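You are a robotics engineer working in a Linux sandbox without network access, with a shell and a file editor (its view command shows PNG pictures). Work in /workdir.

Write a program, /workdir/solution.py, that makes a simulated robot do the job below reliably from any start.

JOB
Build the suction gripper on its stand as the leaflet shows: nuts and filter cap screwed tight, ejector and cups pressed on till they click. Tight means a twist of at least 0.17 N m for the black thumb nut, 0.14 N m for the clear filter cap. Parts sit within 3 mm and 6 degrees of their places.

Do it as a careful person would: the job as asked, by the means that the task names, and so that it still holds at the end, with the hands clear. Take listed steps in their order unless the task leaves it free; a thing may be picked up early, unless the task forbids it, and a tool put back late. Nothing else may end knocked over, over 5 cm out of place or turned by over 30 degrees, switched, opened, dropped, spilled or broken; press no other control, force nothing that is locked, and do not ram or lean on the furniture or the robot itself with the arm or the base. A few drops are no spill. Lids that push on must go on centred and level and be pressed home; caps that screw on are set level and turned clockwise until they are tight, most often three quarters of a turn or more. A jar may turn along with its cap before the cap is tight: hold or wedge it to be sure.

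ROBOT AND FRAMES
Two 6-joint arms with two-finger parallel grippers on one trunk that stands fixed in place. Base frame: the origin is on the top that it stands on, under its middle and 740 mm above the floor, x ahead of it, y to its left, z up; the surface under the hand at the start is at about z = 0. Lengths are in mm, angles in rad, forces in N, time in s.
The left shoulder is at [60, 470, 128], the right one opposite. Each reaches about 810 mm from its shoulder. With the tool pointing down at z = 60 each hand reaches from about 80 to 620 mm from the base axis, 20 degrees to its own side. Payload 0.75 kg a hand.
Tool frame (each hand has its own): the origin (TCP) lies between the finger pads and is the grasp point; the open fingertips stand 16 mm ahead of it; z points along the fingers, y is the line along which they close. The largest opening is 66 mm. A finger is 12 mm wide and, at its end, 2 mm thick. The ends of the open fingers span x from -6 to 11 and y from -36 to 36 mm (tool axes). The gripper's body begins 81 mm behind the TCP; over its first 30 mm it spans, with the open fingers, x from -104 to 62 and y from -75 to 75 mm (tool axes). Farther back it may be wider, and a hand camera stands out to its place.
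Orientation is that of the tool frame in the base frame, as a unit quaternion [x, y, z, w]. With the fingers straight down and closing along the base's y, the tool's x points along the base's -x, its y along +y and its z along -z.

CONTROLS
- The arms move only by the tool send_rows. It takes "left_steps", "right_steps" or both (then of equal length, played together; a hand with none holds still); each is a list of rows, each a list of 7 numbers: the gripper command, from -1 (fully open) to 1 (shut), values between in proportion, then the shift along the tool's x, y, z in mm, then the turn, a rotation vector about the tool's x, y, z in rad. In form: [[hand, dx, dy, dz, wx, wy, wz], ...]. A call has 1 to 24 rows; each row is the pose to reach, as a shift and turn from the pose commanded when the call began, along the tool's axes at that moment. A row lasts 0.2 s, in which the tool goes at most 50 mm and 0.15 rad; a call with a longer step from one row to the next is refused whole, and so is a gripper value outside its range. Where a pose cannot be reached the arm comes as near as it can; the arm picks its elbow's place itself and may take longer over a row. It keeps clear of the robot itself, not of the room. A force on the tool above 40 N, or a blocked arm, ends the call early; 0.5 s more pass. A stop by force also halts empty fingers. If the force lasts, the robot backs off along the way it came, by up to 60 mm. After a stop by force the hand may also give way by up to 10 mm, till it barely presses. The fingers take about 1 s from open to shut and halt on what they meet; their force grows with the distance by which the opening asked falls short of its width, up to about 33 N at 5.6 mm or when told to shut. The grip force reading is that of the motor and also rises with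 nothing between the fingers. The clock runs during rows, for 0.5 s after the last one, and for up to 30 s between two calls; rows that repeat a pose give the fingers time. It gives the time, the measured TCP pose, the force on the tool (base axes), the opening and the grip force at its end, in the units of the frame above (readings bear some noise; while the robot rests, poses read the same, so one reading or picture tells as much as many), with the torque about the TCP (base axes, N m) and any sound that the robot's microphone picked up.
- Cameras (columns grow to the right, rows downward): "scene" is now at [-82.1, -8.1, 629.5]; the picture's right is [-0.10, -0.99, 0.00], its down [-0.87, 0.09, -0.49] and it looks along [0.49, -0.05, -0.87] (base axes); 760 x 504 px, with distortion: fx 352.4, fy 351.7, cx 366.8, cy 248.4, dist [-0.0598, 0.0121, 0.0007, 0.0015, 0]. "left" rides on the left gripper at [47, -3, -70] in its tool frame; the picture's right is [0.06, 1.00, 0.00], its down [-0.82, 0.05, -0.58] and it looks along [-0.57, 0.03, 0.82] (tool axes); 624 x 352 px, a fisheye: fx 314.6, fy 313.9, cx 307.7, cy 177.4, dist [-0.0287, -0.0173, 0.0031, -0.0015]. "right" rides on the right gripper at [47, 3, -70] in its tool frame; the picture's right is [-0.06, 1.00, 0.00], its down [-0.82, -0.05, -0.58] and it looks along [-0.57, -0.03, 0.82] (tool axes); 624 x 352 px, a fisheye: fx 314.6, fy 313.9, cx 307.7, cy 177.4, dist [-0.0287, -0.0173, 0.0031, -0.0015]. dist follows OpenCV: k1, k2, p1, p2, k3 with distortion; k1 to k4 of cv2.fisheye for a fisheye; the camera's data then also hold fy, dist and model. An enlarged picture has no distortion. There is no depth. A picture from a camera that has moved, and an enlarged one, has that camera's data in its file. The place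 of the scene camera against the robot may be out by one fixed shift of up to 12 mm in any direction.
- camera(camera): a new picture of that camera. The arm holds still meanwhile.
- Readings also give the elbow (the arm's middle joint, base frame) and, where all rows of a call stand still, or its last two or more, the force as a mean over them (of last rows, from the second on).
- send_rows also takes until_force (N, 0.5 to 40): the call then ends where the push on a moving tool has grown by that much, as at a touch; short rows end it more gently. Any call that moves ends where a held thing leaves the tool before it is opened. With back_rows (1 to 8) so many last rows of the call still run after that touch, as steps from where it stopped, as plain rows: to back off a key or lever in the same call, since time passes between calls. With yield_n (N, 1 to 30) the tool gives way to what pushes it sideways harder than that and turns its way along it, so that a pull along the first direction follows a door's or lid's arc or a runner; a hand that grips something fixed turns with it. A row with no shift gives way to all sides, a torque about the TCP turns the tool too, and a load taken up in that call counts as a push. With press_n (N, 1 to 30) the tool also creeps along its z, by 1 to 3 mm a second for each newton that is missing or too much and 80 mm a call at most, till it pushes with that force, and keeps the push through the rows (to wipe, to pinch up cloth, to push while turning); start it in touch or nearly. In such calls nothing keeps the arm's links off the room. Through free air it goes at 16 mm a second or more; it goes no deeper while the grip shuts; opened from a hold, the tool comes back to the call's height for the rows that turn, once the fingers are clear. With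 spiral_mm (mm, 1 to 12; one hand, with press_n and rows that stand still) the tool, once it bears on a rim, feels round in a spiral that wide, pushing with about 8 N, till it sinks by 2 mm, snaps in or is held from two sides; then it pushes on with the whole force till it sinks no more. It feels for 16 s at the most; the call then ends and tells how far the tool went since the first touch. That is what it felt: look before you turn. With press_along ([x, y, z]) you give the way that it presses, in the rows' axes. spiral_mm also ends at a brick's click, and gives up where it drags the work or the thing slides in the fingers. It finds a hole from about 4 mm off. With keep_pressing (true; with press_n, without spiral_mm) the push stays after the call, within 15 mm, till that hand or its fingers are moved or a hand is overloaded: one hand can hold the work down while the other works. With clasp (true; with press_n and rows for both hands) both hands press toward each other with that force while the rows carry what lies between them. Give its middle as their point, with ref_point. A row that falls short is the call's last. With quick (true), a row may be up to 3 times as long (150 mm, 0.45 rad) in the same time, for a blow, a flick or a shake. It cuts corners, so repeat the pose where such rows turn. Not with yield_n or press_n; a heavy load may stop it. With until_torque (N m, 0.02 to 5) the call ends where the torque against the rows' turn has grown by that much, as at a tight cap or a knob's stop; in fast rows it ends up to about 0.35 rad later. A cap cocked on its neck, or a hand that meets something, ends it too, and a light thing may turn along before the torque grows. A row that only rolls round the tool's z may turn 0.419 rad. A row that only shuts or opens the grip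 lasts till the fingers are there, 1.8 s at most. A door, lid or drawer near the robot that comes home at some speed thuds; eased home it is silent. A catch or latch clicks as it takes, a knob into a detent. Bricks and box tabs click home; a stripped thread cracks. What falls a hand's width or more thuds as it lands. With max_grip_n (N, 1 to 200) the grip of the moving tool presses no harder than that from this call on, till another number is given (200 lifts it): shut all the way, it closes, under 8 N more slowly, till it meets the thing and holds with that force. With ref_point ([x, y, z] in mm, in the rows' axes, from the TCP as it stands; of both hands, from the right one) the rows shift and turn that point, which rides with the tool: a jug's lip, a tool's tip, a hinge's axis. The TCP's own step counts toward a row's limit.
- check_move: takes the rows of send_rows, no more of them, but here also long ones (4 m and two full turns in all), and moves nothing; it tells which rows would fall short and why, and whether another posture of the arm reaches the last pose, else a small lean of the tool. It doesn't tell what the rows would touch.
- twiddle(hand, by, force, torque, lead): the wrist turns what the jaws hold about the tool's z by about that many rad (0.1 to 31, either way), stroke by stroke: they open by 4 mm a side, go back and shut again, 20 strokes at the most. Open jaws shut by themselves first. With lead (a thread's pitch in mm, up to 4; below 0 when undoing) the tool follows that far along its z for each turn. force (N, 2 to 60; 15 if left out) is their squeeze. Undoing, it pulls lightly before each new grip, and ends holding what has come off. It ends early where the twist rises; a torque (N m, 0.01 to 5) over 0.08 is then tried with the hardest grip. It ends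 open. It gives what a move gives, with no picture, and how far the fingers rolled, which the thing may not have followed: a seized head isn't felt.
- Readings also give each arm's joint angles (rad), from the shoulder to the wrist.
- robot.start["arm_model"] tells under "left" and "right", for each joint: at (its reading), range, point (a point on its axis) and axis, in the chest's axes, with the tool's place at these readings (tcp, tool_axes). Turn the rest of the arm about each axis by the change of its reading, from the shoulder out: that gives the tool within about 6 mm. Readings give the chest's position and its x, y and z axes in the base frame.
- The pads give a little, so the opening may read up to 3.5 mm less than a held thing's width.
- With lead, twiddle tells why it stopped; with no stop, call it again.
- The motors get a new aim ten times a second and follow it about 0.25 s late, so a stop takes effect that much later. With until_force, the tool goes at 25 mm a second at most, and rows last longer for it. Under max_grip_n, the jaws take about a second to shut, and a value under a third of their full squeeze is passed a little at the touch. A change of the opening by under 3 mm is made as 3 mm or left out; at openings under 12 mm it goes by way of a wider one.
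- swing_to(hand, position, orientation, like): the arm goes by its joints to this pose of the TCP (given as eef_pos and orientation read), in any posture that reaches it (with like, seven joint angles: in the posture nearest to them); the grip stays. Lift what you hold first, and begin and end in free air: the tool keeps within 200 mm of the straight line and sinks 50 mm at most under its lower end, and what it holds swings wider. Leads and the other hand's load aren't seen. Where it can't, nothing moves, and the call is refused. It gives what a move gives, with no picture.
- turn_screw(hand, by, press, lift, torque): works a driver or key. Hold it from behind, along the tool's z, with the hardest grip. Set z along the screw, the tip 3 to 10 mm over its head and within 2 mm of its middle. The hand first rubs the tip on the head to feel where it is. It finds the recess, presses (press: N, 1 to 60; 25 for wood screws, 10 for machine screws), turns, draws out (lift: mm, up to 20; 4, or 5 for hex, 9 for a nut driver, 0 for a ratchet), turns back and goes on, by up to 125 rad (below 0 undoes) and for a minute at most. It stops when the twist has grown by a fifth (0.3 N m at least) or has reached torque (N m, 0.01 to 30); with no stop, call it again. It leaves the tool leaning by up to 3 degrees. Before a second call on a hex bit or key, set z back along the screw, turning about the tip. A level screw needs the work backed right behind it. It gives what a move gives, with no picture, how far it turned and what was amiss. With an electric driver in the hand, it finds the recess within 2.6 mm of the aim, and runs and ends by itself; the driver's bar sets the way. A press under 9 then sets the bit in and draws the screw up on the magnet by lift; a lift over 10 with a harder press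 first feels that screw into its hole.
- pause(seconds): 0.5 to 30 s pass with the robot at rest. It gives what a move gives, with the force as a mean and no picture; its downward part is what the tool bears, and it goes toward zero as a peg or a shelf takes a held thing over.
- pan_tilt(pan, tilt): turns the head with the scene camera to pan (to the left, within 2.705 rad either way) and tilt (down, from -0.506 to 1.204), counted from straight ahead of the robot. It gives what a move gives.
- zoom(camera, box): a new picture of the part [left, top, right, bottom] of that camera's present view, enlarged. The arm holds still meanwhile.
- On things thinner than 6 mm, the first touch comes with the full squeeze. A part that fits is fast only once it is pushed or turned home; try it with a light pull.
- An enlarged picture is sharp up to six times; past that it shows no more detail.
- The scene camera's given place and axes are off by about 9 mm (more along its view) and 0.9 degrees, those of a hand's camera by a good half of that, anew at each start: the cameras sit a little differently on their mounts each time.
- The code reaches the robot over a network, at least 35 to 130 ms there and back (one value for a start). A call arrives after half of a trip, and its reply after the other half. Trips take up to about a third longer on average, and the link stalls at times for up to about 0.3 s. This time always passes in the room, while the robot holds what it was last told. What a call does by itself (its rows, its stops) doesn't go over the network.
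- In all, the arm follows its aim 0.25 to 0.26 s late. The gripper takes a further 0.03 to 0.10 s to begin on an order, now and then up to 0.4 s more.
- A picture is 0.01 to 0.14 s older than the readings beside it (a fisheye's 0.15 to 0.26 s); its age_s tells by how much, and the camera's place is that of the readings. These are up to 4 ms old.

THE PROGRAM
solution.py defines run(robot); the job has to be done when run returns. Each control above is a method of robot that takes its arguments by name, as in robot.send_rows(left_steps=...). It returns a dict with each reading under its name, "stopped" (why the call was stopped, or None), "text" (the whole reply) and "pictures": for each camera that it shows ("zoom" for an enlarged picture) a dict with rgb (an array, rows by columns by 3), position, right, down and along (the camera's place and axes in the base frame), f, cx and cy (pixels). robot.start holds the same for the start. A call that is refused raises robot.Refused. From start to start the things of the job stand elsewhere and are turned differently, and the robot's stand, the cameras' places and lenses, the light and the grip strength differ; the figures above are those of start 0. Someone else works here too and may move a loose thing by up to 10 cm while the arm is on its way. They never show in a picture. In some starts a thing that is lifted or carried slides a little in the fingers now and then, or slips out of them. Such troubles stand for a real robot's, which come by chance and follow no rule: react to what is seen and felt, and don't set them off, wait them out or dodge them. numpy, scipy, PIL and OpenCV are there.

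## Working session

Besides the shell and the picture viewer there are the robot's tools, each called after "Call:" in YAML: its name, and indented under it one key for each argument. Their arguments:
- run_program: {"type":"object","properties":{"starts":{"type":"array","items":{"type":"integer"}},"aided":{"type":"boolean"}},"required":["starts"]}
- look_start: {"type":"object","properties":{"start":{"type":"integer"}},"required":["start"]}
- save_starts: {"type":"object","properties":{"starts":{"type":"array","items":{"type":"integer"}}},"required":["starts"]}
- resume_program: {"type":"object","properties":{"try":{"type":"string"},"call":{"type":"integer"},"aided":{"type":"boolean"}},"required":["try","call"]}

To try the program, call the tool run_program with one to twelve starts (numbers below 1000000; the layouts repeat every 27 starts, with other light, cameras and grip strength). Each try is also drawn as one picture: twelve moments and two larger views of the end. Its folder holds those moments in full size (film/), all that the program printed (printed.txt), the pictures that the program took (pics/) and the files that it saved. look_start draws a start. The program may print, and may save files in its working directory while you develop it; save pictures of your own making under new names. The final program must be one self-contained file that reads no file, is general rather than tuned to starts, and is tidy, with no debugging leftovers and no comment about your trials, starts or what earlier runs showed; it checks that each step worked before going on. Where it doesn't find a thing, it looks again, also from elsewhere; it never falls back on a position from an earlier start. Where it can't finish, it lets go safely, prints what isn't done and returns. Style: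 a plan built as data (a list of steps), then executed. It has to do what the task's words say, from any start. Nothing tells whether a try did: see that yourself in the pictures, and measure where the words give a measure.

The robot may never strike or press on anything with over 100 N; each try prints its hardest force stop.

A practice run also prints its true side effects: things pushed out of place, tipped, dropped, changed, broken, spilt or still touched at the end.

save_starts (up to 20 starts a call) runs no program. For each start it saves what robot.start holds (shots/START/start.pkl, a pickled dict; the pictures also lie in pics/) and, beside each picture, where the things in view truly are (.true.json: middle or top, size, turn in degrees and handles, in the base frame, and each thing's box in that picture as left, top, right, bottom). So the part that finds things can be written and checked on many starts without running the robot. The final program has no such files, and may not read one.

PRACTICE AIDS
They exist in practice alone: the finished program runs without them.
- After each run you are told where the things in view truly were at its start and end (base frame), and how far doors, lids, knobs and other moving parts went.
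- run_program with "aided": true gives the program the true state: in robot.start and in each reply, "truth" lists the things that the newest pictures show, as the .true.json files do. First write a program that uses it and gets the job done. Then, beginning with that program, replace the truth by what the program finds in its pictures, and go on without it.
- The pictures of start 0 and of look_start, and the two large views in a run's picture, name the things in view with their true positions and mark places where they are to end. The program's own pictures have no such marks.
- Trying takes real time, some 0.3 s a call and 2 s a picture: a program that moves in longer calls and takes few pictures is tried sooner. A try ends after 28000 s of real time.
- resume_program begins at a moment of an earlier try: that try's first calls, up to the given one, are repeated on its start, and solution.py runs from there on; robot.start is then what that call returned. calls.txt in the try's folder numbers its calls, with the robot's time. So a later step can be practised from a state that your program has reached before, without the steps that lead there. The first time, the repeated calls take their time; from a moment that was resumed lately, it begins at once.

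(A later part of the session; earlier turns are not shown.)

```bash
cd /workdir; cat src/40_arm.py src/45_grips.py
```

```text
# ---------------------------------------------------------------- arms

UPPER_ARM, UPPER_ARM_BEND = np.hypot(59.55, 300), np.arctan2(59.55, 300)
FOREARM, WRIST_TO_TCP = 300.0, 199.75
WIDEST = 66.0
SHOULDERS = {"left": np.array([60.0, 470.0, 128.0]), "right": np.array([60.0, -470.0, 128.0])}
READING_SIGNS = {"left": np.array([-1, 1, 1, -1, 1, -1]), "right": np.ones(6)}
JOINTS_LOW = np.array([-2.9, -1.6, 0.3, -2.2, 0.25, -2.9])
JOINTS_HIGH = np.array([2.9, 1.12, 2.8, 2.2, 2.08, 2.9])
LAG_LOW = np.array([-10, -32, -26, -10, -12, -13]) / 1000
LAG_HIGH = np.array([10, 14, 14, 10, 12, 13]) / 1000
SLACK = np.array([19, 44, 38, 17, 16, 18]) / 1000
DEAD_BAND = np.array([10, 24, 17, 7, 6, 7]) / 1000
JOINT_STIFFNESS = np.array([88, 245, 235, 57, 78, 10])
FINGERS_DOWN = np.diag([-1.0, 1.0, -1.0])
WIDE, CLOSE = 0.096, 0.212


def arm_layout(shoulder, joints):
    """Tool poses, elbows and wrists for rows of joint angles."""
    waist, upper, lower = joints[:, :1], joints[:, 1:2] + UPPER_ARM_BEND, joints[:, 1:2] + joints[:, 2:3]
    outward = np.c_[np.cos(waist), np.sin(waist), 0 * waist]
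    elbows = shoulder + UPPER_ARM * (np.sin(upper) * outward + np.cos(upper) * UP)
    wrists = elbows + FOREARM * (np.sin(lower) * outward + np.cos(lower) * UP)
    turns = Rotation.from_euler("ZY", np.c_[waist, lower - np.pi / 2]) * Rotation.from_euler("XYX", joints[:, 3:])
    poses = np.tile(np.eye(4), (len(joints), 1, 1))
    poses[:, :3, :3] = turns.as_matrix() @ rot_y(np.pi / 2)
    poses[:, :3, 3] = wrists + WRIST_TO_TCP * poses[:, :3, 2]
    return poses, elbows, wrists


def arm_angles(shoulder, poses):
    """Joint angles, elbow up, for rows of tool poses; a pose out of reach gives a straight elbow."""
    x, y, z = (poses[:, :3, 3] - WRIST_TO_TCP * poses[:, :3, 2] - shoulder).T
    span, lean, waist = np.sqrt(x * x + y * y + z * z), np.arctan2(np.hypot(x, y), z), np.arctan2(y, x)
    upper, lower = (np.arccos(np.clip((a * a + span * span - b * b) / (2 * a * span), -1, 1))
                    for a, b in ((UPPER_ARM, FOREARM), (FOREARM, UPPER_ARM)))
    forearm = Rotation.from_euler("ZY", np.c_[waist, lean + lower - np.pi / 2]).as_matrix()
    m = forearm.transpose(0, 2, 1) @ poses[:, :3, :3] @ rot_y(-np.pi / 2)
    return np.c_[waist, lean - upper - UPPER_ARM_BEND, upper + lower + UPPER_ARM_BEND,
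                 np.arctan2(m[:, 1, 0], -m[:, 2, 0]), np.arccos(np.clip(m[:, 0, 0], -1, 1)),
                 np.arctan2(m[:, 0, 1], m[:, 0, 2])]


def in_range(joints):
    return ((joints > JOINTS_LOW) & (joints < JOINTS_HIGH)).all(-1)


def grip_for(width):
    return float(np.clip(1 - 2 * width / WIDEST, -1, 1))


class Trouble(Exception):
    """Something didn't go as expected."""


class Arm:
    """One arm: its readings, its commanded joints, and what the cameras have taught about its errors."""

    def __init__(self, robot, name):
        self.robot, self.name, self.shoulder = robot, name, SHOULDERS[name]
        self.read(robot.start)
        self.aim, self.grip, self.back, self.bearing = self.joints, -1.0, SLACK, SLACK
        self.stated_mount = inverse(self.stated(self.joints)) @ camera_pose(robot.start["pictures"][name])
        self.mount, self.balance = self.stated_mount, np.ones(3)
        self.errors = np.zeros(14)
        self.doubt = np.diag(np.array([0.035, 0.015, 0.015, 0.06, 0.06, 0.06, 0.003, 0.003,
                                       1.0, 1.0, 1.0, 0.008, 0.008, 0.008]) ** 2)
        self.fix, self.taught_at = np.eye(4), np.zeros(6)
        self.part, self.taken, self.hold, self.clicked = None, None, None, False

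    @property
    def laden(self):
        return self.part is not None and not self.part.kind.small

    def read(self, reply):
        joints = np.delete(reply[self.name + "_joint angles"], 2) * READING_SIGNS[self.name]
        self.read_pose(frame(self.stated(joints)[:3, :3], reply[self.name + "_eef_pos"]))
        self.opening = reply[self.name + "_grip_width"]
        self.wrench = np.r_[reply[self.name + "_wrist_force"], reply[self.name + "_torque"]]

    def read_pose(self, pose):
        self.joints = arm_angles(self.shoulder, pose[None])[0]

    def stated(self, joints):
        """The tool pose as the robot states it."""
        return arm_layout(self.shoulder, joints[None])[0][0]

    @staticmethod
    def bending(joints, errors):
        """True minus read joint angles: fixed offsets, and a sag that grows with the reach."""
        reach = np.sin(joints[:, 1:2] + UPPER_ARM_BEND) + np.sin(joints[:, 1:2] + joints[:, 2:3]) - 1.4
        return errors[:6] + reach * np.r_[0, errors[6:8], 0, 0, 0]

    def layout(self, joints, errors=None):
        """True tool poses, elbows and wrists for rows of read joint angles."""
        errors = self.errors if errors is None else errors
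        poses, elbows, wrists = arm_layout(self.shoulder, joints + self.bending(joints, errors))
        return self.fix @ poses @ nudged(np.eye(4), errors[8:]), elbows, wrists

    def pose(self, joints=None):
        return self.layout((self.joints if joints is None else joints)[None])[0][0]

    def solve(self, poses):
        """The joint readings at which the tool truly stands at these poses."""
        flanges = inverse(self.fix) @ np.reshape(poses, (-1, 4, 4)) @ inverse(nudged(np.eye(4), self.errors[8:]))
        joints = arm_angles(self.shoulder, flanges)
        return (joints - self.bending(joints, self.errors)).reshape(np.shape(poses)[:-2] + (6,))

    def camera_doubt(self):
        """How the camera's pose depends on the errors, and its covariance along its own axes."""
        nudges = self.errors + 1e-5 * np.eye(len(self.errors))
        camera = self.pose() @ self.mount
        slopes = np.array([offset(self.layout(self.joints[None], e)[0][0] @ self.mount, camera) for e in nudges]).T
        slopes /= 1e-5
        play = 4.0 if self.laden else 1.0
        return slopes, slopes @ self.doubt @ slopes.T + np.linalg.inv(stiffness([1.0] * 3 + [0.25] * 3)) * play

    def learn(self, camera, information):
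        """Take in where a picture has shown the camera to be."""
        self.fix = np.eye(4)
        slopes, spread = self.camera_doubt()
        gain = self.doubt @ slopes.T @ np.linalg.inv(spread)
        if not self.laden and np.abs(self.joints - self.taught_at).max() > 0.2:
            self.taught_at = self.joints
            self.errors = self.errors + gain @ offset(camera, self.pose() @ self.mount)
            self.doubt = self.doubt - gain @ (spread - np.linalg.inv(information)) @ gain.T
        self.fix = camera @ inverse(self.pose() @ self.mount)

    def call(self, control, **arguments):
        opening = self.opening
        reply = getattr(self.robot, control)(**arguments)
        self.read(reply)
        self.clicked |= any(sound in reply.get("heard", "") for sound in ("click", "snap"))
        if reply["stopped"]:
            self.aim = self.joints
        if self.part and ("left the tool" in (reply["stopped"] or "") or self.opening < min(opening / 2, 6)):
            part, self.part = self.part, None
            part.lost = True
            raise Trouble(f"the {part.kind.name} slipped out of the fingers")
        return reply

    def follow(self, path, **options):
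        """Command these joint angles row by row. Returns the last reply."""
        rows = []
        for before, after in zip([self.aim, *path], path):
            step = offset(self.stated(after), self.stated(before))
            rows += list(np.linspace(before, after, int(max(norm(step[:3]) / 46, norm(step[3:]) / 0.145)) + 2)[1:])
        for first in range(0, len(rows), 24):
            stretch, origin = np.array(rows[first:first + 24]), self.stated(self.aim)
            steps = [[self.grip, *offset(pose, origin).tolist()] for pose in arm_layout(self.shoulder, stretch)[0]]
            reply = self.call("send_rows", **{self.name + "_steps": steps}, **options)
            if reply["stopped"]:
                break
            self.aim = self.joints + np.clip(stretch[-1] - self.joints, LAG_LOW, LAG_HIGH)
        return reply

    def sweep(self, corners, pace):
        """Rows along straight stretches in joint space that ease in and out; pace is in mm a row."""
        corners = np.array([self.aim, *corners])
        fine = np.vstack([np.linspace(a, b, 40, endpoint=False) for a, b in zip(corners, corners[1:])] + [corners[-1]])
        poses = arm_layout(self.shoulder, fine)[0]
        turns = Rotation.from_matrix(poses[1:, :3, :3] @ poses[:-1, :3, :3].transpose(0, 2, 1)).magnitude()
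        lengths = np.max([np.linalg.norm(np.diff(poses[:, :3, 3], axis=0), axis=1) / pace, turns / 0.14], 0)
        way = np.r_[0, np.cumsum(lengths + 1e-9)]
        count = int(way[-1]) + 2
        steps = np.minimum(np.minimum(np.arange(count) + 1, np.arange(count, 0, -1)) / 2, 1)
        marks = np.cumsum(steps) / steps.sum() * way[-1]
        return list(np.array([np.interp(marks, way, column) for column in fine.T]).T)

    def line(self, start, end):
        """Joint angles along a straight line between two true poses."""
        move = gap(end, start)
        shares = np.linspace(0, 1, int(norm(move[:3]) / 15) + 2)[1:]
        return self.solve([frame(rot(move[3:] * s) @ start[:3, :3], start[:3, 3] + move[:3] * s) for s in shares])

    def come_down(self, corners, pace):
        """Sweep along these joint angles, and end with every joint bearing against its friction as self.back says."""
        rows, self.bearing = self.sweep([*corners[:-1], corners[-1] + self.back], pace), self.back
        return self.follow([*rows, *(corners[-1] + self.back * share for share in (0.8, 0.55, 0.3, 0.1, 0))])

    def bear_for(self, pose):
        """Let each joint bear the way that it turns when the tool sinks on this pose."""
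        rise = self.solve(raised(pose, 12)) - self.solve(pose)
        self.back = np.where(np.abs(rise) > 0.003, np.sign(rise), [1, -1, -1, 1, 1, 1]) * np.maximum(np.abs(rise), SLACK)

    def settle(self, pose, within=0.9):
        """Come down again and again on a true pose, correcting the command, till the tool stands there."""
        for gain in (1.0, 0.7, 0.5):
            if norm(gap(self.pose(), pose) * [1, 1, 0.25, 30, 30, 15]) < within:
                break
            self.come_down([self.aim + gain * (self.solve(pose) - self.joints)], 15)
            note('   settle', deg6(gap(self.pose(), pose)))  #DEV

    def glide(self, pose, pace=6, **options):
        """Go straight to a true pose; the command of a joint that has to turn round first crosses its dead band."""
        path = self.line(self.pose(), pose)
        ways = path[-1] - self.joints
        turning = (ways * self.bearing > 0) & (np.abs(ways) > 0.006)
        lag = self.aim - self.joints + turning * np.sign(ways) * DEAD_BAND
        self.bearing = np.where(turning, -self.bearing, self.bearing)
        rows = self.sweep([self.joints + lag, *(path + lag)], pace)
        return self.follow([*rows, rows[-1]], **options)

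    def push(self, force, rows=3, **options):
        """Press straight down with this force."""
        pose = self.pose()
        down = offset(self.stated(self.solve(raised(pose, -10))), self.stated(self.solve(pose)))[:3]
        lag = self.aim - self.joints
        reply = self.follow([self.aim] * rows, press_n=force, press_along=unit(down).tolist(), **options)
        self.aim = self.joints + lag * (not reply["stopped"])
        return reply

    def sink(self, force, way):
        """Press down till the tool has gone about this far, or goes no farther."""
        end = self.pose()[2, 3] - way
        for _ in range(4):
            height = self.pose()[2, 3]
            reply = self.push(force, int(np.clip((height - end) / 3, 0, 20)) + 3)
            note('   push', height - self.pose()[2, 3], reply[self.name + '_wrist_force'])  #DEV
            if self.pose()[2, 3] > height - 1.5 or self.pose()[2, 3] < end + 1:
                break
        return reply

    def press(self, force):
        """Lead the command of each joint on, till the tool bears straight down with this force and no other."""
        pose = self.pose()
        slopes = np.array([gap(self.pose(self.joints + 1e-5 * row), pose) / 1e-5 for row in np.eye(6)])
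        lead = slopes @ np.r_[(self.wrench[:3] - force * UP) / 1000, self.wrench[3:]] / JOINT_STIFFNESS
        self.follow([self.aim + share * lead for share in (0.3, 0.6, 0.8, 1, 1, 1, 1)])
        note('   press', force, self.wrench[:3], deg6(gap(self.pose(), pose)), self.opening)  #DEV

    def roll(self, angle, pace=0.4, rest=0, **options):
        """Turn the last joint alone, by so many rad a row, and stand still for so many rows."""
        marks = [*np.linspace(0, angle, int(abs(angle) / pace) + 2)[1:], *[angle] * rest]
        self.aim = self.aim + np.eye(6)[5] * angle
        steps = [[self.grip, 0, 0, 0, 0, 0, float(mark)] for mark in marks]
        return self.call("send_rows", **{self.name + "_steps": steps}, **options)

    def set_opening(self, width, **options):
        self.grip = grip_for(width)
        return self.follow([self.aim] * 2, **options)

    def take(self, thing, point, across):
        """Note that the pads have closed on this point of the thing, and have squared it to them."""
        hold = inverse(self.pose()) @ thing.pose
        point, squaring = apply(hold, point), frame(swing(hold[:3, :3] @ across, [0, 1, 0]))
        self.taken = self.hold = shift(point[0], 0, point[2]) @ squaring @ shift(*-point) @ hold
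        self.part, thing.origin = thing, thing.pose

    def look(self, trim):
        """An enlarged picture from the hand's camera, with this share cut off at either side."""
        height, width = self.robot.start["pictures"][self.name]["rgb"].shape[:2]
        box = [round(trim * width), 0, round((1 - trim) * width), height]
        picture = self.robot.zoom(camera=self.name, box=box)["pictures"]["zoom"]
        self.read_pose(camera_pose(picture) @ inverse(self.stated_mount))
        view = View(picture, self.pose() @ self.mount, self.balance)
        view.riders = [Body(hand_shape(round(self.opening)), inverse(self.mount))]
        if self.part:
            self.part.pose = self.pose() @ self.hold
        return view

    def calibrate(self):
        """Find the camera's colour cast, and its place on the hand from where it sees the open fingers."""
        self.balance = np.ones(3)
        self.balance = self.look(WIDE).white_balance()
        view = self.look(WIDE)
        view.pose, view.riders = self.stated_mount, []
        fingers = Body(hand_shape(round(self.opening)), np.eye(4))
        result, _ = locate(view, [fingers], view, stiffness((5.5, 5.5, 5.5, 0.5, 0.5, 0.5)))
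        note('mount', self.name, result, deg6(gap(view.pose, self.stated_mount)), self.balance)  #DEV
        if result > GOOD_SCORE:
            self.mount = view.pose
        return result > GOOD_SCORE
# ---------------------------------------------------------------- ways to hold the parts, and routes to their seats

PAD_X = 3.0
HOVER = 55.0
PLAYS = ((7.0, 0.0), (4.5, 0.2), (2.5, 1.8))
CROWDING = ((16, 0.1), (10, 0.3), (6, 0.8), (4, 2.0), (2, 5.0), (0, np.inf))
RELAY_COST = 3.5
SHARED_SPOT = np.array([170.0, 0.0])

# A hold: the point between the pads, how far it lies along the tool's z, the part's width there, the turn that lays
# the part's y along the line on which the fingers close, their greatest lean about that line (degrees), and a cost.
Hold = collections.namedtuple("Hold", "point depth width turn lean cost")
ACROSS, FLAT, ENDS = np.eye(3), rot_z(np.pi / 2), rot_x(np.pi / 2)
HOLDS = {
    "manifold": [Hold((0, 0, 10), 11.5, 56, ACROSS, 30, 0), *[Hold((x, 0, 10), 11.5, 56, ACROSS, 15, 4) for x in (-22, 22)]],
    "plunger": [Hold((0, 0, 36), 6, 9.6, ACROSS, 180, 0), Hold((0, 0, 23), 13, 10, ACROSS, 180, 2),
                Hold((0, 0, 47), 10, 10, ACROSS, 30, 2), Hold((0, 0, 27.5), 13.5, 55, ENDS, 0, 6)],
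    "keeper": [Hold((0, 0, 4), 11, 52, ACROSS, 30, 0), Hold((0, 0, 4), 14, 52, ACROSS, 8, 2)],
    "nut": [Hold((0, 0, 10), 9.5, 23.4, ACROSS, 180, 0), Hold((0, 0, 10.5), 13, 23.4, ACROSS, 180, 0.9),
            Hold((0, 0, 7.5), 9, 15, ENDS, 0, 1)],
    "filter": [Hold((0, 0, 13), 8, 14, ACROSS, 180, 0), Hold((0, 0, 13), 13, 14, ACROSS, 180, 1),
               Hold((0, 0, 11), 12, 22, ENDS, 0, 2)],
    "cap": [Hold((0, 0, 23), 6, 30.6, ACROSS, 180, 0), Hold((0, 0, 24), 12, 30.6, ACROSS, 180, 0.8),
            Hold((0, 0, 18), 6, 36, ENDS, 0, 2)],
    "ejector": [Hold((0, 0, 24), 8, 40, ACROSS, 180, 0), Hold((0, 0, 24), 12, 40, ACROSS, 180, 0.5),
                Hold((0, 0, 28), 10, 18, FLAT, 180, 0.3), Hold((0, 7, 28), 11, 56, ENDS, 180, 3)],
    "cup": [Hold((0, 0, 17), 8, 21, ACROSS, 180, 0), Hold((0, 0, 17), 12, 21, ACROSS, 180, 0.6),
            Hold((0, 0, 4), 11, 14, ACROSS, 180, 2.5), Hold((0, 0, 13.5), 10, 27, ENDS, 0, 2)]}

Move = collections.namedtuple("Move", "cost arm thing hold grip destination final")


@functools.cache
def grips_of(kind):
    """Tool poses in the part's frame, by hold and by spin about its axis, and the hold that each row belongs to."""
    grips = []
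    for hold in HOLDS[kind.name]:
        leans = [angle for angle in np.arange(-180, 180, 7.5) if abs(angle) <= hold.lean]
        for angle, flip in itertools.product(leans, (0, np.pi) if kind.folds == 1 or not hold.lean else (0,)):
            turn = hold.turn @ rot_y(angle * DEGREE) @ FINGERS_DOWN @ rot_z(flip)
            grips.append((frame(turn, hold.point - turn @ (PAD_X, 0, hold.depth)), hold))
    tools, holds = zip(*grips)
    spins = np.array([frame(rot_z(2 * np.pi * k / kind.folds)) for k in range(kind.folds)])
    return spins @ np.array(tools)[:, None], holds


def crowding(relief, poses, points, wider, under):
    """For each pose, a cost that grows as its points come near what stands on the bench."""
    world = points @ poses[:, :3, :3].transpose(0, 2, 1) + poses[:, None, :3, 3]
    cells, costs = relief.cells(world), np.zeros(len(poses))
    for margin, cost in CROWDING:
        costs[(relief.grown(margin + wider)[cells] > world[..., 2] - under).any(1)] = cost
    return costs


def hand_crowding(relief, tools, opening, spare=0):
    blades, body = hand_points(round(opening))
    return np.maximum(crowding(relief, tools, blades, spare, 1.5 + spare), crowding(relief, tools, body, 6, 6 + spare))


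def arm_strain(relief, arm, joints):
    """For each posture, a cost that grows near the end of the reach; infinite out of range or in collision."""
    _, elbows, wrists = arm.layout(joints)
    forearm = np.linspace(elbows, wrists, 6, axis=1)
    blocked = (relief.at(forearm, 56) > forearm[..., 2] - 50).any(1) | ~in_range(joints)
    cramped = np.minimum(joints - JOINTS_LOW, JOINTS_HIGH - joints) / [0.2, 0.1, 0.5, 0.3, 0.3, 0.3]
    return np.where(blocked, np.inf, (np.clip(1 - cramped, 0, 1) ** 2).sum(1) * 1.5)


def opening_costs(relief, tools, width, plays=PLAYS):
    """For each play between the open fingers and the part, what it costs to have the hand at these poses."""
    return np.array([hand_crowding(relief, tools, min(width + 2 * play, WIDEST)) + cost for play, cost in plays])


def best_opening(relief, tool, width):
    return min(width + 2 * PLAYS[opening_costs(relief, tool[None], width).argmin()][0], WIDEST)


def tool_costs(relief, arms, tools, widths, plays=PLAYS[1:], headroom=HOVER):
    """What it costs each arm to come down on each of these tool poses, round parts of these widths."""
    tilt, roll = np.arccos(np.clip(-tools[:, 2, 2], -1, 1)) / (50 * DEGREE), np.abs(tools[:, 2, 1]) / DEGREE
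    common = np.where((tilt < 1.25) & (roll < 22), 0.6 * tilt ** 2 + tilt ** 4 + (roll / 12) ** 2, np.inf)
    for width in set(widths):
        chosen = np.isfinite(common) & (widths == width)
        common[chosen] += opening_costs(relief, tools[chosen], width, plays).min(0)
    costs, chosen = np.array([common] * len(arms)), np.isfinite(common)
    for row, arm in zip(costs, arms if chosen.any() else ()):
        row[chosen] += np.max([arm_strain(relief, arm, arm.solve(raised(tools[chosen], h))) for h in (0, headroom)], 0)
    return costs


def grip_costs(relief, arms, kind, pose, **options):
    """What it costs each arm to take the part at this pose by each of its grips."""
    grips, holds = grips_of(kind)
    widths = np.repeat([hold.width for hold in holds], kind.folds)
    return tool_costs(relief, arms, pose @ grips.reshape(-1, 4, 4), widths, **options).reshape(len(arms), len(holds), -1)


def relay_poses(bench, relief, kind):
    """Ways to set a part down on bare places, well apart, where both arms have the best chance of reaching it."""
    grid = level_grid((240, 0, 0), 340, 10).reshape(-1, 3)
    room = np.sum([relief.at(grid, round(kind.shape.radius) + rim) < 1 for rim in (14, 30, 46, 62)], 0)
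    spots = []
    for k in np.argsort(np.linalg.norm(grid[:, :2] - SHARED_SPOT, axis=1) / 70 - room):
        if len(spots) < 3 and room[k] and bench.inset(grid[k]) > 90 and all(norm(grid[k] - s) > 80 for s in spots):
            spots.append(grid[k])
    turns = [turn for rest in kind.rests for turn in kind.turned(rest, 45)]
    return [kind.squared(shift(*spot) @ turn) for spot in spots for turn in turns]


def first_move(bench, arms, thing, seat, depth, failures, direct=True, relays=False):
    """The first move of the cheapest way to bring the thing to its seat: at once, or by way of relays on the bench."""
    kind, relief = thing.kind, bench.relief([thing])
    grips, holds = grips_of(kind)
    hold_costs = np.array([hold.cost for hold in holds])
    thing.pose = kind.squared(thing.pose)
    picks = grip_costs(relief, arms, kind, thing.pose) + hold_costs[:, None]
    for tool in failures:
        misses = np.linalg.norm((thing.pose @ grips - tool)[..., :3, :] * [60, 60, 60, 1], axis=(2, 3))
        picks += 2 * np.exp(-(misses / 40) ** 2)
    ends = [seat] + (relay_poses(bench, relief, kind) if relays else [])
    tables = [grip_costs(relief, arms, kind, seat, headroom=depth + 30)]
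    tables += [grip_costs(relief, arms, kind, pose, plays=PLAYS[1:2]) for pose in ends[1:]]
    best = np.array([table.min(2) for table in tables])
    links = (best[:, None] + best[None] + hold_costs).min((2, 3)) + RELAY_COST
    onward = np.r_[0, links[1:, 0]]
    onward = np.minimum(onward, (links + onward).min(1))
    if not direct:
        onward = np.r_[np.inf, np.minimum(onward[1:], 20)]
    totals = picks.min(2) + best + onward[:, None, None]
    end, side, hold = np.unravel_index(totals.argmin(), totals.shape)
    grip, last = (grips[hold, table[side, hold].argmin()] for table in (picks, tables[end]))
    return Move(totals.min(), arms[side], thing, holds[hold], grip, ends[end] @ last @ inverse(grip), end == 0)


def best_move(bench, arms, things, seat, depth, failures):
    """The cheapest move that brings one of these things nearer to the seat; relays are tried only at need."""
    for relays in (False, True):
        moves = [first_move(bench, arms, thing, seat, depth, failures, relays=relays) for thing in things]
        move = min(moves, key=lambda move: move.cost)
        if move.cost < RELAY_COST + 2:
            break
    return move


def rolled(arm, tool, angle):
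    """The tool pose turned about its z, so that the arm's last joint stands at this angle."""
    return tool @ frame(rot_z(angle - arm.solve(tool)[5]))


def best_stroke(relief, arms, tool, width):
    """The arm that can turn its hand farthest at this pose, and the first and last angle of its last joint."""
    angles, strokes = np.linspace(-2.5, 2.5, 26), []
    for arm in arms:
        tools = np.array([rolled(arm, tool, angle) for angle in angles])
        costs = tool_costs(relief, [arm], tools, np.full(len(tools), width))[0]
        strokes += [(angles[b] - angles[a] - costs[a:b + 1].mean(), arm, angles[a], angles[b])
                    for a, b in itertools.combinations(range(len(angles)), 2)]
    worth, *stroke = max(strokes, key=lambda entry: entry[0])
    if np.isinf(worth):
        raise Trouble("there is no room to turn the hand")
    return stroke


def route(relief, arm, pose):
    """Joint angles at the corners of the best clear way to a true pose, or None."""
    start, ends, ways = arm.pose(), np.array([arm.joints, arm.solve(pose)]), []
    for height, tucked in itertools.product((0, 130, 180, 240, 320), (False, True)):
        tops = arm.solve([raised(end, max(height - end[2, 3], 0)) for end in (start, pose)])
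        tops = np.where(in_range(tops)[:, None], tops, ends)
        inner = arm.solve(frame(FINGERS_DOWN, arm.shoulder * [1, 1, 0] + (300, 0, max(height, 130))))
        hubs = np.where([1, 0, 0, 0, 0, 1], tops, inner) if tucked else []
        corners = np.array([ends[0], tops[0], *hubs, tops[1], ends[1]])
        joints = np.vstack([np.linspace(a, b, int(np.abs(b - a).max() / 0.04) + 2) for a, b in zip(corners, corners[1:])])
        tools = arm.layout(joints)[0]
        away = np.min([np.linalg.norm(tools[:, :2, 3] - end[:2, 3], axis=1) for end in (start, pose)], 0) > 25
        costs = np.zeros(len(tools))
        for spare, chosen, worst in ((0, away | True, 40), (14, away, 3)):
            near = hand_crowding(relief, tools[chosen], arm.opening, spare)
            if arm.part:
                near += crowding(relief, tools[chosen] @ arm.hold, arm.part.shape.dots, spare, spare - 2)
            costs[chosen] += np.minimum(near, worst)
        costs += 40 * np.isinf(arm_strain(relief, arm, joints))
        ways.append((costs.sum() + 0.03 * len(joints), corners[1:]))
    return min(ways, key=lambda way: way[0])
```

```bash
cd /workdir; cat src/50_cell.py
```

```text
# ---------------------------------------------------------------- looking and handling

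HEAD_TILT = 1.15
PARKS = {"left": (380, 430, 250), "right": (380, -400, 250)}
VANTAGES = {"left": ((250, 250, 130, 0), (250, 120, 140, -60), (250, 60, 140, -120)),
            "right": ((250, -300, 130, 0), (250, -120, 140, 60), (230, -60, 130, 120))}


class Cell:
    """The robot at its bench: what it knows, and the skills that the steps are made of."""

    def __init__(self, robot):
        self.robot, self.bench = robot, Bench()
        self.arms = [Arm(robot, name) for name in SHOULDERS]
        self.head, self.failures = None, []

    def travel(self, arm, pose):
        """Bring the tool to a true pose by a clear way; the other arm makes room first."""
        for other in self.arms:
            if other is not arm and norm(other.pose()[:3, 3] - PARKS[other.name]) > 60 and self.head is not None:
                self.park(other)
        self.move(arm, pose)

    def move(self, arm, pose):
        if norm(gap(pose, arm.pose()) * [1, 1, 1, 100, 100, 100]) > 120:
            arm.fix = np.eye(4)
        cost, corners = route(self.bench.relief([arm.part]), arm, pose)
        arm.bear_for(raised(pose, -25))
        reply = arm.come_down(corners, 28 if arm.part else 40)
        note('  move', arm.name, 'cost', cost, pose[:3, 3].round(), deg6(gap(arm.pose(), pose)))  #DEV
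        if reply["stopped"] or norm(arm.pose()[:3, 3] - pose[:3, 3]) > 30:
            raise Trouble(f"the {arm.name} arm fell short: {reply['stopped']}")

    def park(self, arm):
        self.move(arm, frame(FINGERS_DOWN, PARKS[arm.name]))

    def head_picture(self):
        """The whole bench, stitched from enlargements of the head camera's view."""
        lens = self.robot.start["pictures"]["scene"]
        size = np.array(lens["rgb"].shape[1::-1])
        tile = np.round(0.68 * lens["f"] * size / size[0])
        pictures = []
        for middle in itertools.product((-0.53, 0.05, 0.62), (-0.31, -0.02, 0.26)):
            corner = np.clip(np.round([lens["cx"], lens["cy"]] + lens["f"] * np.array(middle) - tile / 2), 0, size - tile)
            box = np.r_[corner, corner + tile].astype(int).tolist()
            pictures.append(self.robot.zoom(camera="scene", box=box)["pictures"]["zoom"])
        return stitched(pictures)

    def survey(self):
        """Park the arms and bring the map of the bench up to date with the head camera."""
        bench = self.bench
        for arm in self.arms:
            if norm(arm.pose()[:3, 3] - PARKS[arm.name]) > 30:
                self.park(arm)
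        if self.head is None:
            self.robot.pan_tilt(pan=0.0, tilt=HEAD_TILT)
            view = self.first_sight(self.head_picture())
        else:
            view = View(self.head_picture(), *self.head)
        bench.things = [thing for thing in bench.things if not thing.lost]
        bench.things = [thing for thing in bench.things if thing.fitted or score(view, thing, bench.bodies()) > GOOD_SCORE
                        or view.share_seen(thing, bench.bodies()) < 0.4]
        bench.find_large(view)
        bench.find_small(view)
        note('survey', [(t.kind.name, round(t.score, 2), t.middle.round().tolist()) for t in bench.things if not t.fitted])  #DEV
        show(view, bench.bodies(), 'survey')  #DEV
        return view

    def first_sight(self, picture):
        """Find where the head camera truly is, from the arms' bases and the large things on the bench."""
        bench, bases = self.bench, self.bench.fixtures[:2]
        balance = View(picture, np.eye(4)).white_balance()
        view = View(picture, camera_pose(picture), balance)
        locate(view, bases, view, stiffness((11, 11, 14, 0.7, 0.7, 0.7)))
        bench.trace(view)
        bench.find_large(view)
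        for reaches in ((6, 4, 2), (4, 2)):
            free = {body: tied(body, (20, 20, 0.05, 0.02, 0.02, 3)) for body in bench.landmarks()}
            fit([view], bench.landmarks() + bases, free | {view: stiffness((12, 12, 12, 1, 1, 1))}, reaches=reaches)
        bench.trace(view)
        bench.fixtures += [Body(KEEPER_REST, raised(keeper.pose, -keeper.kind.lift)) for keeper in bench.named("keeper")]
        for stand in bench.named("stand"):
            stand.fitted = True
        self.head = view.pose, balance
        return view

    def calibrate(self, arm):
        """Learn the arm's errors from pictures of the bench taken in several postures."""
        arm.grip, mounted, sightings = -1.0, False, 0
        for x, y, z, yaw in VANTAGES[arm.name]:
            self.travel(arm, frame(rot_z(yaw * DEGREE) @ FINGERS_DOWN, (x, y, z)))
            mounted = mounted or arm.calibrate()
            sightings += mounted and self.localise(arm, arm.look(WIDE))
        if sightings < 2:
            raise Trouble(f"the {arm.name} hand's camera couldn't be placed")

    def localise(self, arm, view, anchors=()):
        """Correct the arm's pose by the large things in the picture, above all by the anchors."""
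        others, fingers, guess = self.bench.bodies([arm.part]), view.riders, view.pose
        if arm.part:
            view.riders = [*fingers, Body(arm.part.shape, inverse(arm.mount) @ arm.hold)]
        loose = [body for body in self.bench.landmarks() if body in others and body not in anchors
                 and view.holds(view.project(apply(body.pose, body.shape.dots)), -60).mean() > 0.1]
        result = 0.0
        if loose or anchors:
            information = np.linalg.inv(arm.camera_doubt()[1])
            result, information = locate(view, [*anchors, *loose], view, information, others, loose)
        note('  localise', result, [b.kind.name[:6] for b in (*anchors, *loose)], deg6(gap(view.pose @ inverse(arm.mount), guess @ inverse(arm.mount))))  #DEV
        if result > FAIR_SCORE:
            arm.learn(view.pose, information)
        view.pose, view.riders = arm.pose() @ arm.mount, fingers
        return result > FAIR_SCORE

    def refind(self, view, thing, spreads, axes=np.eye(3)):
        """Fit a thing that is about where it is thought to be, trying ever wider spreads. Returns if it is there."""
        others, start, tries = self.bench.bodies(), thing.pose, []
        for spread in spreads:
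            thing.pose = start
            result, _ = locate(view, [thing], thing, tied(thing, spread, axes), others)
            tries.append((result - 0.04 * len(tries), thing.pose))
            if result > FAIR_SCORE:
                break
        thing.score, pose = max(tries, key=lambda entry: entry[0])
        thing.pose = thing.kind.like(pose, start) if thing.score > POOR_SCORE else start
        note('  refind', thing.kind.name, [round(t[0], 2) for t in tries], np.r_[thing.middle - apply(start, thing.shape.middle), deg6(gap(thing.pose, start))[3:]])  #DEV
        show(view, [b for b in others if b is thing or norm(b.middle - thing.middle) < 200], thing.kind.name)  #DEV
        return thing.score > POOR_SCORE

    def spot(self, view, thing):
        turn = 140 / thing.shape.radius
        if not self.refind(view, thing, ((2.5, 2.5, 0.8, turn / 8, turn / 8, turn), (7, 7, 6, turn, turn, 2 * turn))):
            thing.lost = True
            raise Trouble(f"the {thing.kind.name} isn't where it was")

    def measure(self, arm, view):
        """Find how the part sits in the fingers: about as it was taken, or else as it has slipped."""
        part, tool, turn, others = arm.part, arm.pose(), 40 / arm.part.shape.radius, self.bench.bodies()
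        fits = []
        for start, spread in ((arm.taken, (1.2, 0.5, 1.2, turn / 2, turn, turn / 2)),
                              (arm.hold, (4, 1, 4, turn, 7 * turn, turn))):
            part.pose = tool @ start
            result, _ = locate(view, [part], part, tied(part, spread, tool[:3, :3]), others)
            fits.append((result, inverse(tool) @ part.kind.like(part.pose, tool @ start)))
        slipped = fits[1][0] > fits[0][0] + 0.06
        part.score, hold = fits[slipped]
        note('  measure', part.kind.name, [round(f[0], 2) for f in fits], deg6(gap(tool @ fits[0][1], tool @ arm.taken)), deg6(gap(tool @ fits[1][1], tool @ arm.taken)), 'SLIPPED' * slipped, arm.opening)  #DEV
        part.pose = tool @ hold; show(view, [b for b in others if norm(b.middle - part.middle) < 200], 'held')  #DEV
        if part.score < POOR_SCORE:
            raise Trouble(f"the {part.kind.name} isn't seen in the fingers")
        arm.hold, arm.taken, part.pose = hold, hold if slipped else arm.taken, tool @ hold

    def pick(self, move):
        """Take the thing as planned. Returns False, with nothing taken, if it lies otherwise than was thought."""
        arm, thing = move.arm, move.thing
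        planned = thing.pose @ move.grip
        opening = best_opening(self.bench.relief([thing]), planned, move.hold.width)
        arm.grip = grip_for(opening)
        self.travel(arm, raised(planned, HOVER))
        view = arm.look(WIDE)
        self.localise(arm, view)
        self.spot(view, thing)
        if norm(gap(thing.pose @ move.grip, planned) * [1, 1, 1, 30, 30, 30]) > 6:
            return False
        height = min(thing.skin[:, 2].max() - planned[2, 3] + 25, 42)
        for _ in range(3):
            arm.settle(raised(thing.pose @ move.grip, height), within=1.0)
            self.spot(arm.look(CLOSE), thing)
            if norm(gap(thing.pose @ move.grip, arm.pose())[:2]) < 1.5:
                break
        arm.glide(thing.pose @ move.grip)
        note('  at grip', deg6(gap(arm.pose(), thing.pose @ move.grip)))  #DEV
        show(arm.look(CLOSE), [thing], 'open')  #DEV
        reply = arm.set_opening(0, max_grip_n=thing.kind.squeeze)
        note('  shut', arm.opening, reply[arm.name + '_grip_force'], deg6(gap(arm.pose(), thing.pose @ move.grip)))  #DEV
        if not move.hold.width - 8 < arm.opening < move.hold.width + 4:
            self.failures.append(planned)
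            arm.set_opening(opening)
            raise Trouble(f"the fingers didn't close on the {thing.kind.name} as they should")
        arm.take(thing, move.hold.point, move.grip[:3, 1])
        show(arm.look(CLOSE), [thing], 'shut')  #DEV
        arm.glide(raised(arm.pose(), HOVER), 12)
        self.measure(arm, arm.look(CLOSE))
        return True

    def let_go(self, arm, rise):
        """Open the fingers as far as there is room, and rise."""
        part, arm.part = arm.part, None
        part.pose = arm.pose() @ arm.hold
        arm.set_opening(best_opening(self.bench.relief([part]), arm.pose(), arm.opening + 1.5))
        arm.glide(raised(arm.pose(), rise), 10)

    def set_down(self, arm, destination):
        """Put the held part on the bench at this pose, and see how it has come to rest."""
        part = arm.part
        self.travel(arm, raised(destination @ inverse(arm.hold), 40))
        view = arm.look(WIDE)
        self.localise(arm, view)
        self.measure(arm, view)
        tool = part.kind.like(destination, part.pose) @ inverse(arm.hold)
        arm.settle(raised(tool, 12), within=2.0)
        arm.glide(raised(tool, -1.0), 4)
        self.let_go(arm, HOVER)
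        part.pose = frame(destination[:3, :3], np.r_[part.pose[:2, 3], destination[2, 3]])
        self.spot(arm.look(CLOSE), part)

    def put_aside(self, arm):
        """Put the held part back, or down on a bare place if that suits the hand better."""
        part, relief = arm.part, self.bench.relief([arm.part])
        spins = [frame(rot_z(2 * np.pi * k / part.kind.folds)) for k in range(part.kind.folds)]
        poses = np.array([part.origin] + [pose @ spin for pose in relay_poses(self.bench, relief, part.kind)
                                          for spin in spins if part.kind.small])
        costs = tool_costs(relief, [arm], poses @ inverse(arm.hold), np.full(len(poses), arm.opening))[0]
        self.set_down(arm, poses[costs.argmin()])

    def withdraw(self, arm):
        """Rise straight up till the hand is clear of the work; empty fingers open a little first."""
        if arm.pose()[2, 3] < 130:
            if not arm.part and arm.grip > grip_for(arm.opening - 3):
                arm.set_opening(arm.opening + 12)
            pose = arm.pose()
            rises = [rise for rise in (155 - pose[2, 3], 45, 25) if in_range(arm.solve(raised(pose, rise)))]
            if rises:
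                arm.glide(raised(pose, rises[0]), 12)

    def recover(self):
        """Empty the hands, and look at the whole bench again."""
        for arm in self.arms:
            self.withdraw(arm)
            if arm.part:
                self.put_aside(arm)
        self.survey()

    def line_up(self, arm, seat, anchors, heights):
        """Bring the held part straight over its seat, at each of these heights in turn."""
        part = arm.part
        for attempt in range(len(heights) + 2):
            view = arm.look(CLOSE if attempt else WIDE)
            self.localise(arm, view, anchors)
            self.measure(arm, view)
            home = part.kind.like(seat, part.pose)
            miss = gap(part.pose, home)
            note('  line up', deg6(miss))  #DEV
            if attempt >= len(heights) and norm(miss * np.r_[1, 1, 0, [part.shape.radius / 2] * 3]) < 1.1:
                break
            arm.settle(raised(home @ inverse(arm.hold), heights[min(attempt, len(heights) - 1)]))
```

```bash
cd /workdir; cat src/60_plan.py src/dev.py
```

```text
# ---------------------------------------------------------------- the steps

# A seat: the part, its place in the manifold's frame, and how far it sinks from its first touch to that place.
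Seat = collections.namedtuple("Seat", "part place depth enough clicks", defaults=[3.0, False])
ATTEMPTS, STROKES = 8, 14
SEARCH = [(0, 0), (0, 0), (1.3, 0), (-1.3, 0), (0, 1.3), (0, -1.3)]


class Builder(Cell):
    """The steps of the leaflet."""

    def __init__(self, robot):
        super().__init__(robot)
        self.seated = {}

    def base(self):
        """The thing that the next part goes on."""
        return next((thing for thing in self.bench.named("manifold") if thing.fitted), self.bench.named("stand")[0])

    def pose_of(self, seat):
        base = self.base()
        return base.pose @ shift(*seat.place) @ shift(z=STAND_TOP * (base.kind.name == "stand"))

    def prepare(self):
        self.survey()
        for arm in reversed(self.arms):
            self.calibrate(arm)

    def clear_stand(self, seats):
        """Set aside the small parts that lie where the assembly will cover them."""
        for _ in range(2 * ATTEMPTS):
            back = inverse(self.base().pose)
            near = [thing for thing in self.bench.things if thing.kind.small
                    and (np.abs(apply(back, thing.skin)[:, :2]) < (135, 60)).all(1).any()]
            if not near:
                return
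            moves = [first_move(self.bench, self.arms, thing, self.pose_of(seat), seat.depth, self.failures, False, True)
                     for thing in near for seat in [next(seat for seat in seats if seat.part == thing.kind.name)]]
            move = min(moves, key=lambda move: move.cost)
            if self.pick(move):
                self.set_down(move.arm, move.destination)

    def put(self, seat):
        """Bring a part to its seat, by way of the bench if it has to be turned or passed to the other hand."""
        for _ in range(ATTEMPTS):
            things = self.bench.loose(seat.part)
            if not things:
                raise Trouble(f"no {seat.part} is to be seen")
            move = best_move(self.bench, self.arms, things, self.pose_of(seat), seat.depth, self.failures)
            note(' plan', move.arm.name, move.cost, move.thing.middle.round(), 'final' if move.final else move.destination[:3, 3].round(), 'w', move.hold.width, 'tilts', [round(np.degrees(np.arccos(-(p @ move.grip)[2, 2].clip(-1, 1)))) for p in (move.thing.pose, move.destination)])  #DEV
            if not self.pick(move):
                continue
            if move.final:
                return self.insert(move.arm, seat, move.destination)
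            self.set_down(move.arm, move.destination)
        raise Trouble(f"the {seat.part} didn't get to its seat")

    def height_over(self, seat, part):
        return part.pose[2, 3] - self.pose_of(seat)[2, 3]

    def insert(self, arm, seat, planned):
        """Lower the held part into its seat; where it bears on the rim, try again a little to the side."""
        part, base = arm.part, self.base()
        tool, arm.clicked = planned @ inverse(arm.hold), False
        if not part.kind.small:
            self.travel(arm, shift(-75, 35, seat.depth + 45) @ tool)
            self.localise(arm, arm.look(WIDE), [base])
        self.travel(arm, raised(tool, seat.depth + 30))
        for attempt, aside in enumerate(SEARCH):
            heights = (seat.depth + 10, seat.depth + 3.5)[attempt > 0:]
            self.line_up(arm, self.pose_of(seat) @ shift(*aside), [base], heights)
            reply = arm.sink(6, self.height_over(seat, part))
            note('  sunk', deg6(gap(arm.pose() @ arm.hold, part.kind.like(self.pose_of(seat), part.pose))), reply[arm.name + '_wrist_force'])  #DEV
            view = arm.look(CLOSE)
            self.localise(arm, view, [base])
            self.measure(arm, view)
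            note('  seen', deg6(gap(part.pose, part.kind.like(self.pose_of(seat), part.pose))))  #DEV
            if self.height_over(seat, part) < seat.enough:
                break
            arm.glide(raised(arm.pose(), seat.depth + 12 - self.height_over(seat, part)))
        else:
            raise Trouble(f"the {seat.part} doesn't go into its seat")
        if seat.clicks or seat.part == 'filter':  #DEV
            arm.set_opening(0, max_grip_n=FULL_GRIP)
            arm.call('pause', seconds=0.5)
            for force in (8, 12, 16, 20, 24, 28):
                if arm.clicked: break
                arm.press(force)
                view = arm.look(CLOSE); self.localise(arm, view, [base]); self.measure(arm, view)  #DEV
                note('  pressed', deg6(gap(part.pose, part.kind.like(self.pose_of(seat), part.pose))))  #DEV
            arm.press(0)
        self.let_go(arm, HOVER)
        view = arm.look(WIDE)
        self.localise(arm, view, [base])
        part.pose = home = part.kind.like(raised(self.pose_of(seat), self.height_over(seat, part)), part.pose)
        self.spot(view, part)
        note('  seated', deg6(gap(part.pose, part.kind.like(self.pose_of(seat), part.pose))))  #DEV
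        part.fitted, self.seated[seat] = True, part

    def tighten(self, seat, torque):
        """Screw a part down, stroke by stroke, till the wrist bears a good deal more than this torque."""
        part, hold = self.seated[seat], HOLDS[seat.part][0]
        grasp = frame(FINGERS_DOWN, np.add(hold.point, UP * (hold.depth + 2)))
        arm, first, last = best_stroke(self.bench.relief([part]), self.arms, self.pose_of(seat) @ grasp, hold.width)
        for stroke in range(STROKES):
            part.pose = raised(self.pose_of(seat), self.height_over(seat, part))
            self.close_round(arm, part, rolled(arm, part.pose @ grasp, first), hold.width, afar=not stroke)
            reply = arm.roll(last - arm.aim[5], 0.3, until_torque=0.1)
            twists = [0.0]
            while reply["stopped"] and len(twists) < 16 and np.mean(twists[-2:]) < torque + 0.08 and arm.aim[5] < JOINTS_HIGH[5]:
                twists.append(arm.roll(0.05, rest=3)[arm.name + "_torque"][2])
            note('  stroke', stroke, arm.joints[5], np.array(twists) * 100)  #DEV
            arm.set_opening(hold.width + 9)
            view = arm.look(CLOSE)
            self.localise(arm, view, [self.base()])
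            self.refind(view, part, [(1, 1, 3, 1, 1, 1)])
            note('  height', self.height_over(seat, part))  #DEV
            if np.mean(sorted(twists)[-3:]) > torque + 0.03:
                return self.withdraw(arm)
            arm.roll(first - arm.aim[5])
        raise Trouble(f"the {seat.part} doesn't get tight")

    def close_round(self, arm, part, tool, width, afar):
        """Shut the fingers on a part that is fixed in place, from this tool pose."""
        arm.grip = grip_for(width + 9)
        if afar:
            self.travel(arm, raised(tool, 45))
        self.localise(arm, arm.look(WIDE if afar else CLOSE), [self.base()])
        note('  off', deg6(gap(arm.pose(), tool)))  #DEV
        if norm(gap(arm.pose(), tool) * [1, 1, 0.8, 40, 40, 0]) > 3.5:
            for height in (22, 12):
                arm.settle(raised(tool, height))
                self.localise(arm, arm.look(CLOSE), [self.base()])
            arm.glide(tool, 4)
        arm.set_opening(0, max_grip_n=FULL_GRIP)
        if abs(arm.opening - width + 1) > 2.5:
            arm.set_opening(width + 9)
            raise Trouble(f"the fingers didn't close on the {part.kind.name} as they should")

    def achieve(self, action, *arguments):
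        """Carry out a step; after trouble, put things in order and try again. Returns whether it is done."""
        for attempt in range(ATTEMPTS):
            if attempt > 2: break  #DEV
            try:
                if attempt:
                    self.recover()
                getattr(self, action)(*arguments)
                return True
            except (Trouble, self.robot.Refused) as trouble:
                print(f"{action}: {trouble}")
                note('TROUBLE', trouble)  #DEV
        return False


MANIFOLD_SEAT = Seat("manifold", (0, 0, 0), 15)
PLUNGER_SEATS = [Seat("plunger", (x, y, 8), 12) for x, y in PLUNGER_PLACES]
KEEPER_SEAT = Seat("keeper", (-43, 0, 23), 40)
NUT_SEATS = [Seat("nut", (x, y, 31), 15, 12) for x, y in STUD_PLACES]
FILTER_SEAT = Seat("filter", (*BOSS_PLACE, 28), 12)
CAP_SEAT = Seat("cap", (*BOSS_PLACE, 20), 30, 8)
EJECTOR_SEAT = Seat("ejector", (59, 0, 12), 8, 10, True)
CUP_SEATS = [Seat("cup", (x, y, 54), 9, 10, True) for x, y in sorted(PLUNGER_PLACES)]

PLAN = [
    ("prepare",),
    ("clear_stand", [PLUNGER_SEATS[0], NUT_SEATS[0], FILTER_SEAT, CAP_SEAT, EJECTOR_SEAT, CUP_SEATS[0]]),
    ("put", MANIFOLD_SEAT),
    *[("put", seat) for seat in PLUNGER_SEATS],
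    ("put", KEEPER_SEAT),
    ("put", NUT_SEATS[0]),
    ("put", NUT_SEATS[1]),
    ("tighten", NUT_SEATS[0], 0.17),
    ("tighten", NUT_SEATS[1], 0.17),
    ("put", FILTER_SEAT),
    ("put", CAP_SEAT),
    ("tighten", CAP_SEAT, 0.14),
    ("put", EJECTOR_SEAT),
    *[("put", seat) for seat in CUP_SEATS],
]


def run(robot):
    builder = Builder(robot)
    first = resume(builder)  #DEV
    for number, (action, *arguments) in enumerate(PLAN):
        if number < first: continue  #DEV
        checkpoint(builder, number); note('STEP', number, action, *arguments[:1])  #DEV
        if not builder.achieve(action, *arguments):
            return
# ---- development harness
import pickle as _pickle, time as _time, traceback as _tb, os as _os, json as _json
cv2.setNumThreads(1)
np.set_printoptions(linewidth=220, suppress=True, precision=1)
class Recorder:
    def __init__(s, robot):
        s._r = robot; s.start = robot.start; s.Refused = robot.Refused; s.n = 0; s.t = 0; s.truth = None
        s._f = open('rec.pkl', 'wb'); _pickle.dump(robot.start, s._f)
    def __getattr__(s, name):
        def call(**kw):
            s.n += 1
            r = getattr(s._r, name)(**kw); s.t = r.get('time', s.t)
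            d = dict(r); d['pictures'] = {k: {a: b for a, b in v.items() if a != 'rgb'} for k, v in r['pictures'].items()}
            _pickle.dump((s.n, name, kw, d), s._f); s._f.flush()
            if r.get('stopped'): note('STOPPED', name, r['stopped'])
            extra = [l for l in r['text'].split('\n') if l and not l.startswith(('time', 'left_', 'right_', 'chest', 'head', 'left joints', 'right joints'))]
            if extra and name not in ('zoom', 'camera'): note('TEXT', name, ' / '.join(extra)[:600])
            return r
        return call
_DEV = {}
def note(*a):
    if 'log' not in _DEV: _DEV['log'] = open('log.txt', 'w')
    R = _DEV.get('robot')
    print('[%d %.0fs c%.0f]' % (R.n, R.t, _time.process_time()) if R else '', *[('%.2f' % x if isinstance(x, (float, np.floating)) else x) for x in a], file=_DEV['log'], flush=True)
def show(view, bodies, tag):
    im = np.clip(view.rgb[:, :, ::-1], 0, 255).astype(np.uint8).copy()
    for b in bodies:
        P, uv, n, pt = view.edges(b, bodies, 9.0)
        if not len(P): continue
        pl, st = view.steps_across(uv, n, 3); ok = ((np.abs(pl) < 1.2) & (st > 0)).any(1)
        for u, o in zip(uv, ok): cv2.circle(im, tuple((u * 16).astype(int)), 16, (0, 255, 0) if o else (255, 0, 255), -1, cv2.LINE_AA, 4)
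    _os.makedirs('dbg', exist_ok=True); n = _DEV['robot'].n
    cv2.putText(im, '%d %s' % (n, tag), (5, 22), 0, 0.7, (0, 255, 255), 2)
    cv2.imwrite('dbg/%04d_%s.jpg' % (n, tag.replace(' ', '_')), im)
    with open('views.pkl', 'ab') as f: _pickle.dump((n, tag, view.pose, [(r.pose) for r in view.riders], [(b.kind.name, b.pose) for b in bodies if isinstance(b, Thing)]), f)
def deg6(g): return np.asarray(g) * [1, 1, 1, 57.3, 57.3, 57.3]
def checkpoint(builder, number):
    B = builder.bench; R = _DEV['robot']
    st = dict(step=number, call=R.n, time=R.t, pictures={k: v for k, v in R.start['pictures'].items()} if number == 0 else None, head=builder.head, low=B.low, high=B.high,
              rests=[b.pose for b in B.fixtures[3:]], things=[(t.kind.name, t.pose, t.fitted, t.score) for t in B.things],
              seated=[(tuple(s)[:2], B.things.index(t)) for s, t in builder.seated.items() if t in B.things],
              arms=[{k: v for k, v in a.__dict__.items() if k not in ('robot', 'part')} for a in builder.arms])
    if _DEV.get('pictures') and st['pictures'] is None and not _DEV.get('saved'): st['pictures'] = _DEV['pictures']
    _DEV['saved'] = True
    with open('states.pkl', 'ab') as f: _pickle.dump(st, f)
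def resume(builder):
    if not _RESUME: return 0
    run, step = _RESUME; f = open('/workdir/runs/%s/states.pkl' % run, 'rb'); S = []
    while True:
        try: S.append(_pickle.load(f))
        except EOFError: break
    st = [s for s in S if s['step'] == step][0]; B = builder.bench
    _DEV['robot'].n = st['call']
    builder.head, B.low, B.high = st['head'], st['low'], st['high']
    B.fixtures += [Body(KEEPER_REST, p) for p in st['rests']]
    for n, p, fitted, sc in st['things']:
        t = Thing(KINDS[n], p); t.fitted, t.score = fitted, sc; B.things.append(t)
    seats = [a[1] for a in PLAN if len(a) > 1 and isinstance(a[1], Seat)]
    for (name, place), k in st['seated']:
        builder.seated[min((s for s in seats if s.part == name), key=lambda s: norm(np.subtract(s.place, place)))] = B.things[k]
    for a, d in zip(builder.arms, st['arms']):
        a.__dict__.update(d); was = a.joints; a.read(_DEV['now']); a.aim = a.joints
        note('resumed', a.name, deg6(gap(a.pose(), a.pose(was))))
    return step
_run = run
def run(robot):
    _DEV['robot'] = R = Recorder(robot)
    if _RESUME:
        _DEV['now'] = robot.start
        _DEV['pictures'] = _pickle.load(open('/workdir/runs/%s/states.pkl' % _RESUME[0], 'rb'))['pictures']
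        R.start = _pickle.load(open('/workdir/runs/%s/rec.pkl' % _RESUME[0], 'rb')); R.start['pictures'] = _DEV['pictures']
    try: _run(R)
    except Exception: note(_tb.format_exc()); print(_tb.format_exc()[-600:])
```

```bash
cd /workdir; ls runs | tail -40; ls pics | head -30; ls runs/028_start5; ls start0 start0/pics; nproc; free -g
```

```text
006_start0
007_start0
008_start0
009_start0
010_start0
011_start0
011_start4
011_start9
012_start0
013_start0
013_start1
013_start11
013_start12
013_start13
013_start2
013_start3
013_start4
013_start5
013_start6
013_start8
013_start9
014_start0
014_start3
015_start0
016_start3
017_start3
018_start3
019_start3
020_start0
020_start3
020_start4
020_start5
021_start5
022_start5
023_start5
024_start5
025_start5
026_start5
027_start5
028_start5
calls.txt
dbg
film
film.png
log.txt
pics
printed.txt
rec.pkl
solution.py
states.pkl
views.pkl
start0:
pics

start0/pics:
000_left.json
000_left.png
000_right.json
000_right.png
000_scene.json
000_scene.png
2
               total        used        free      shared  buff/cache   available
Mem:               3           0           3           0           0           3
Swap:              0           0           0
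```

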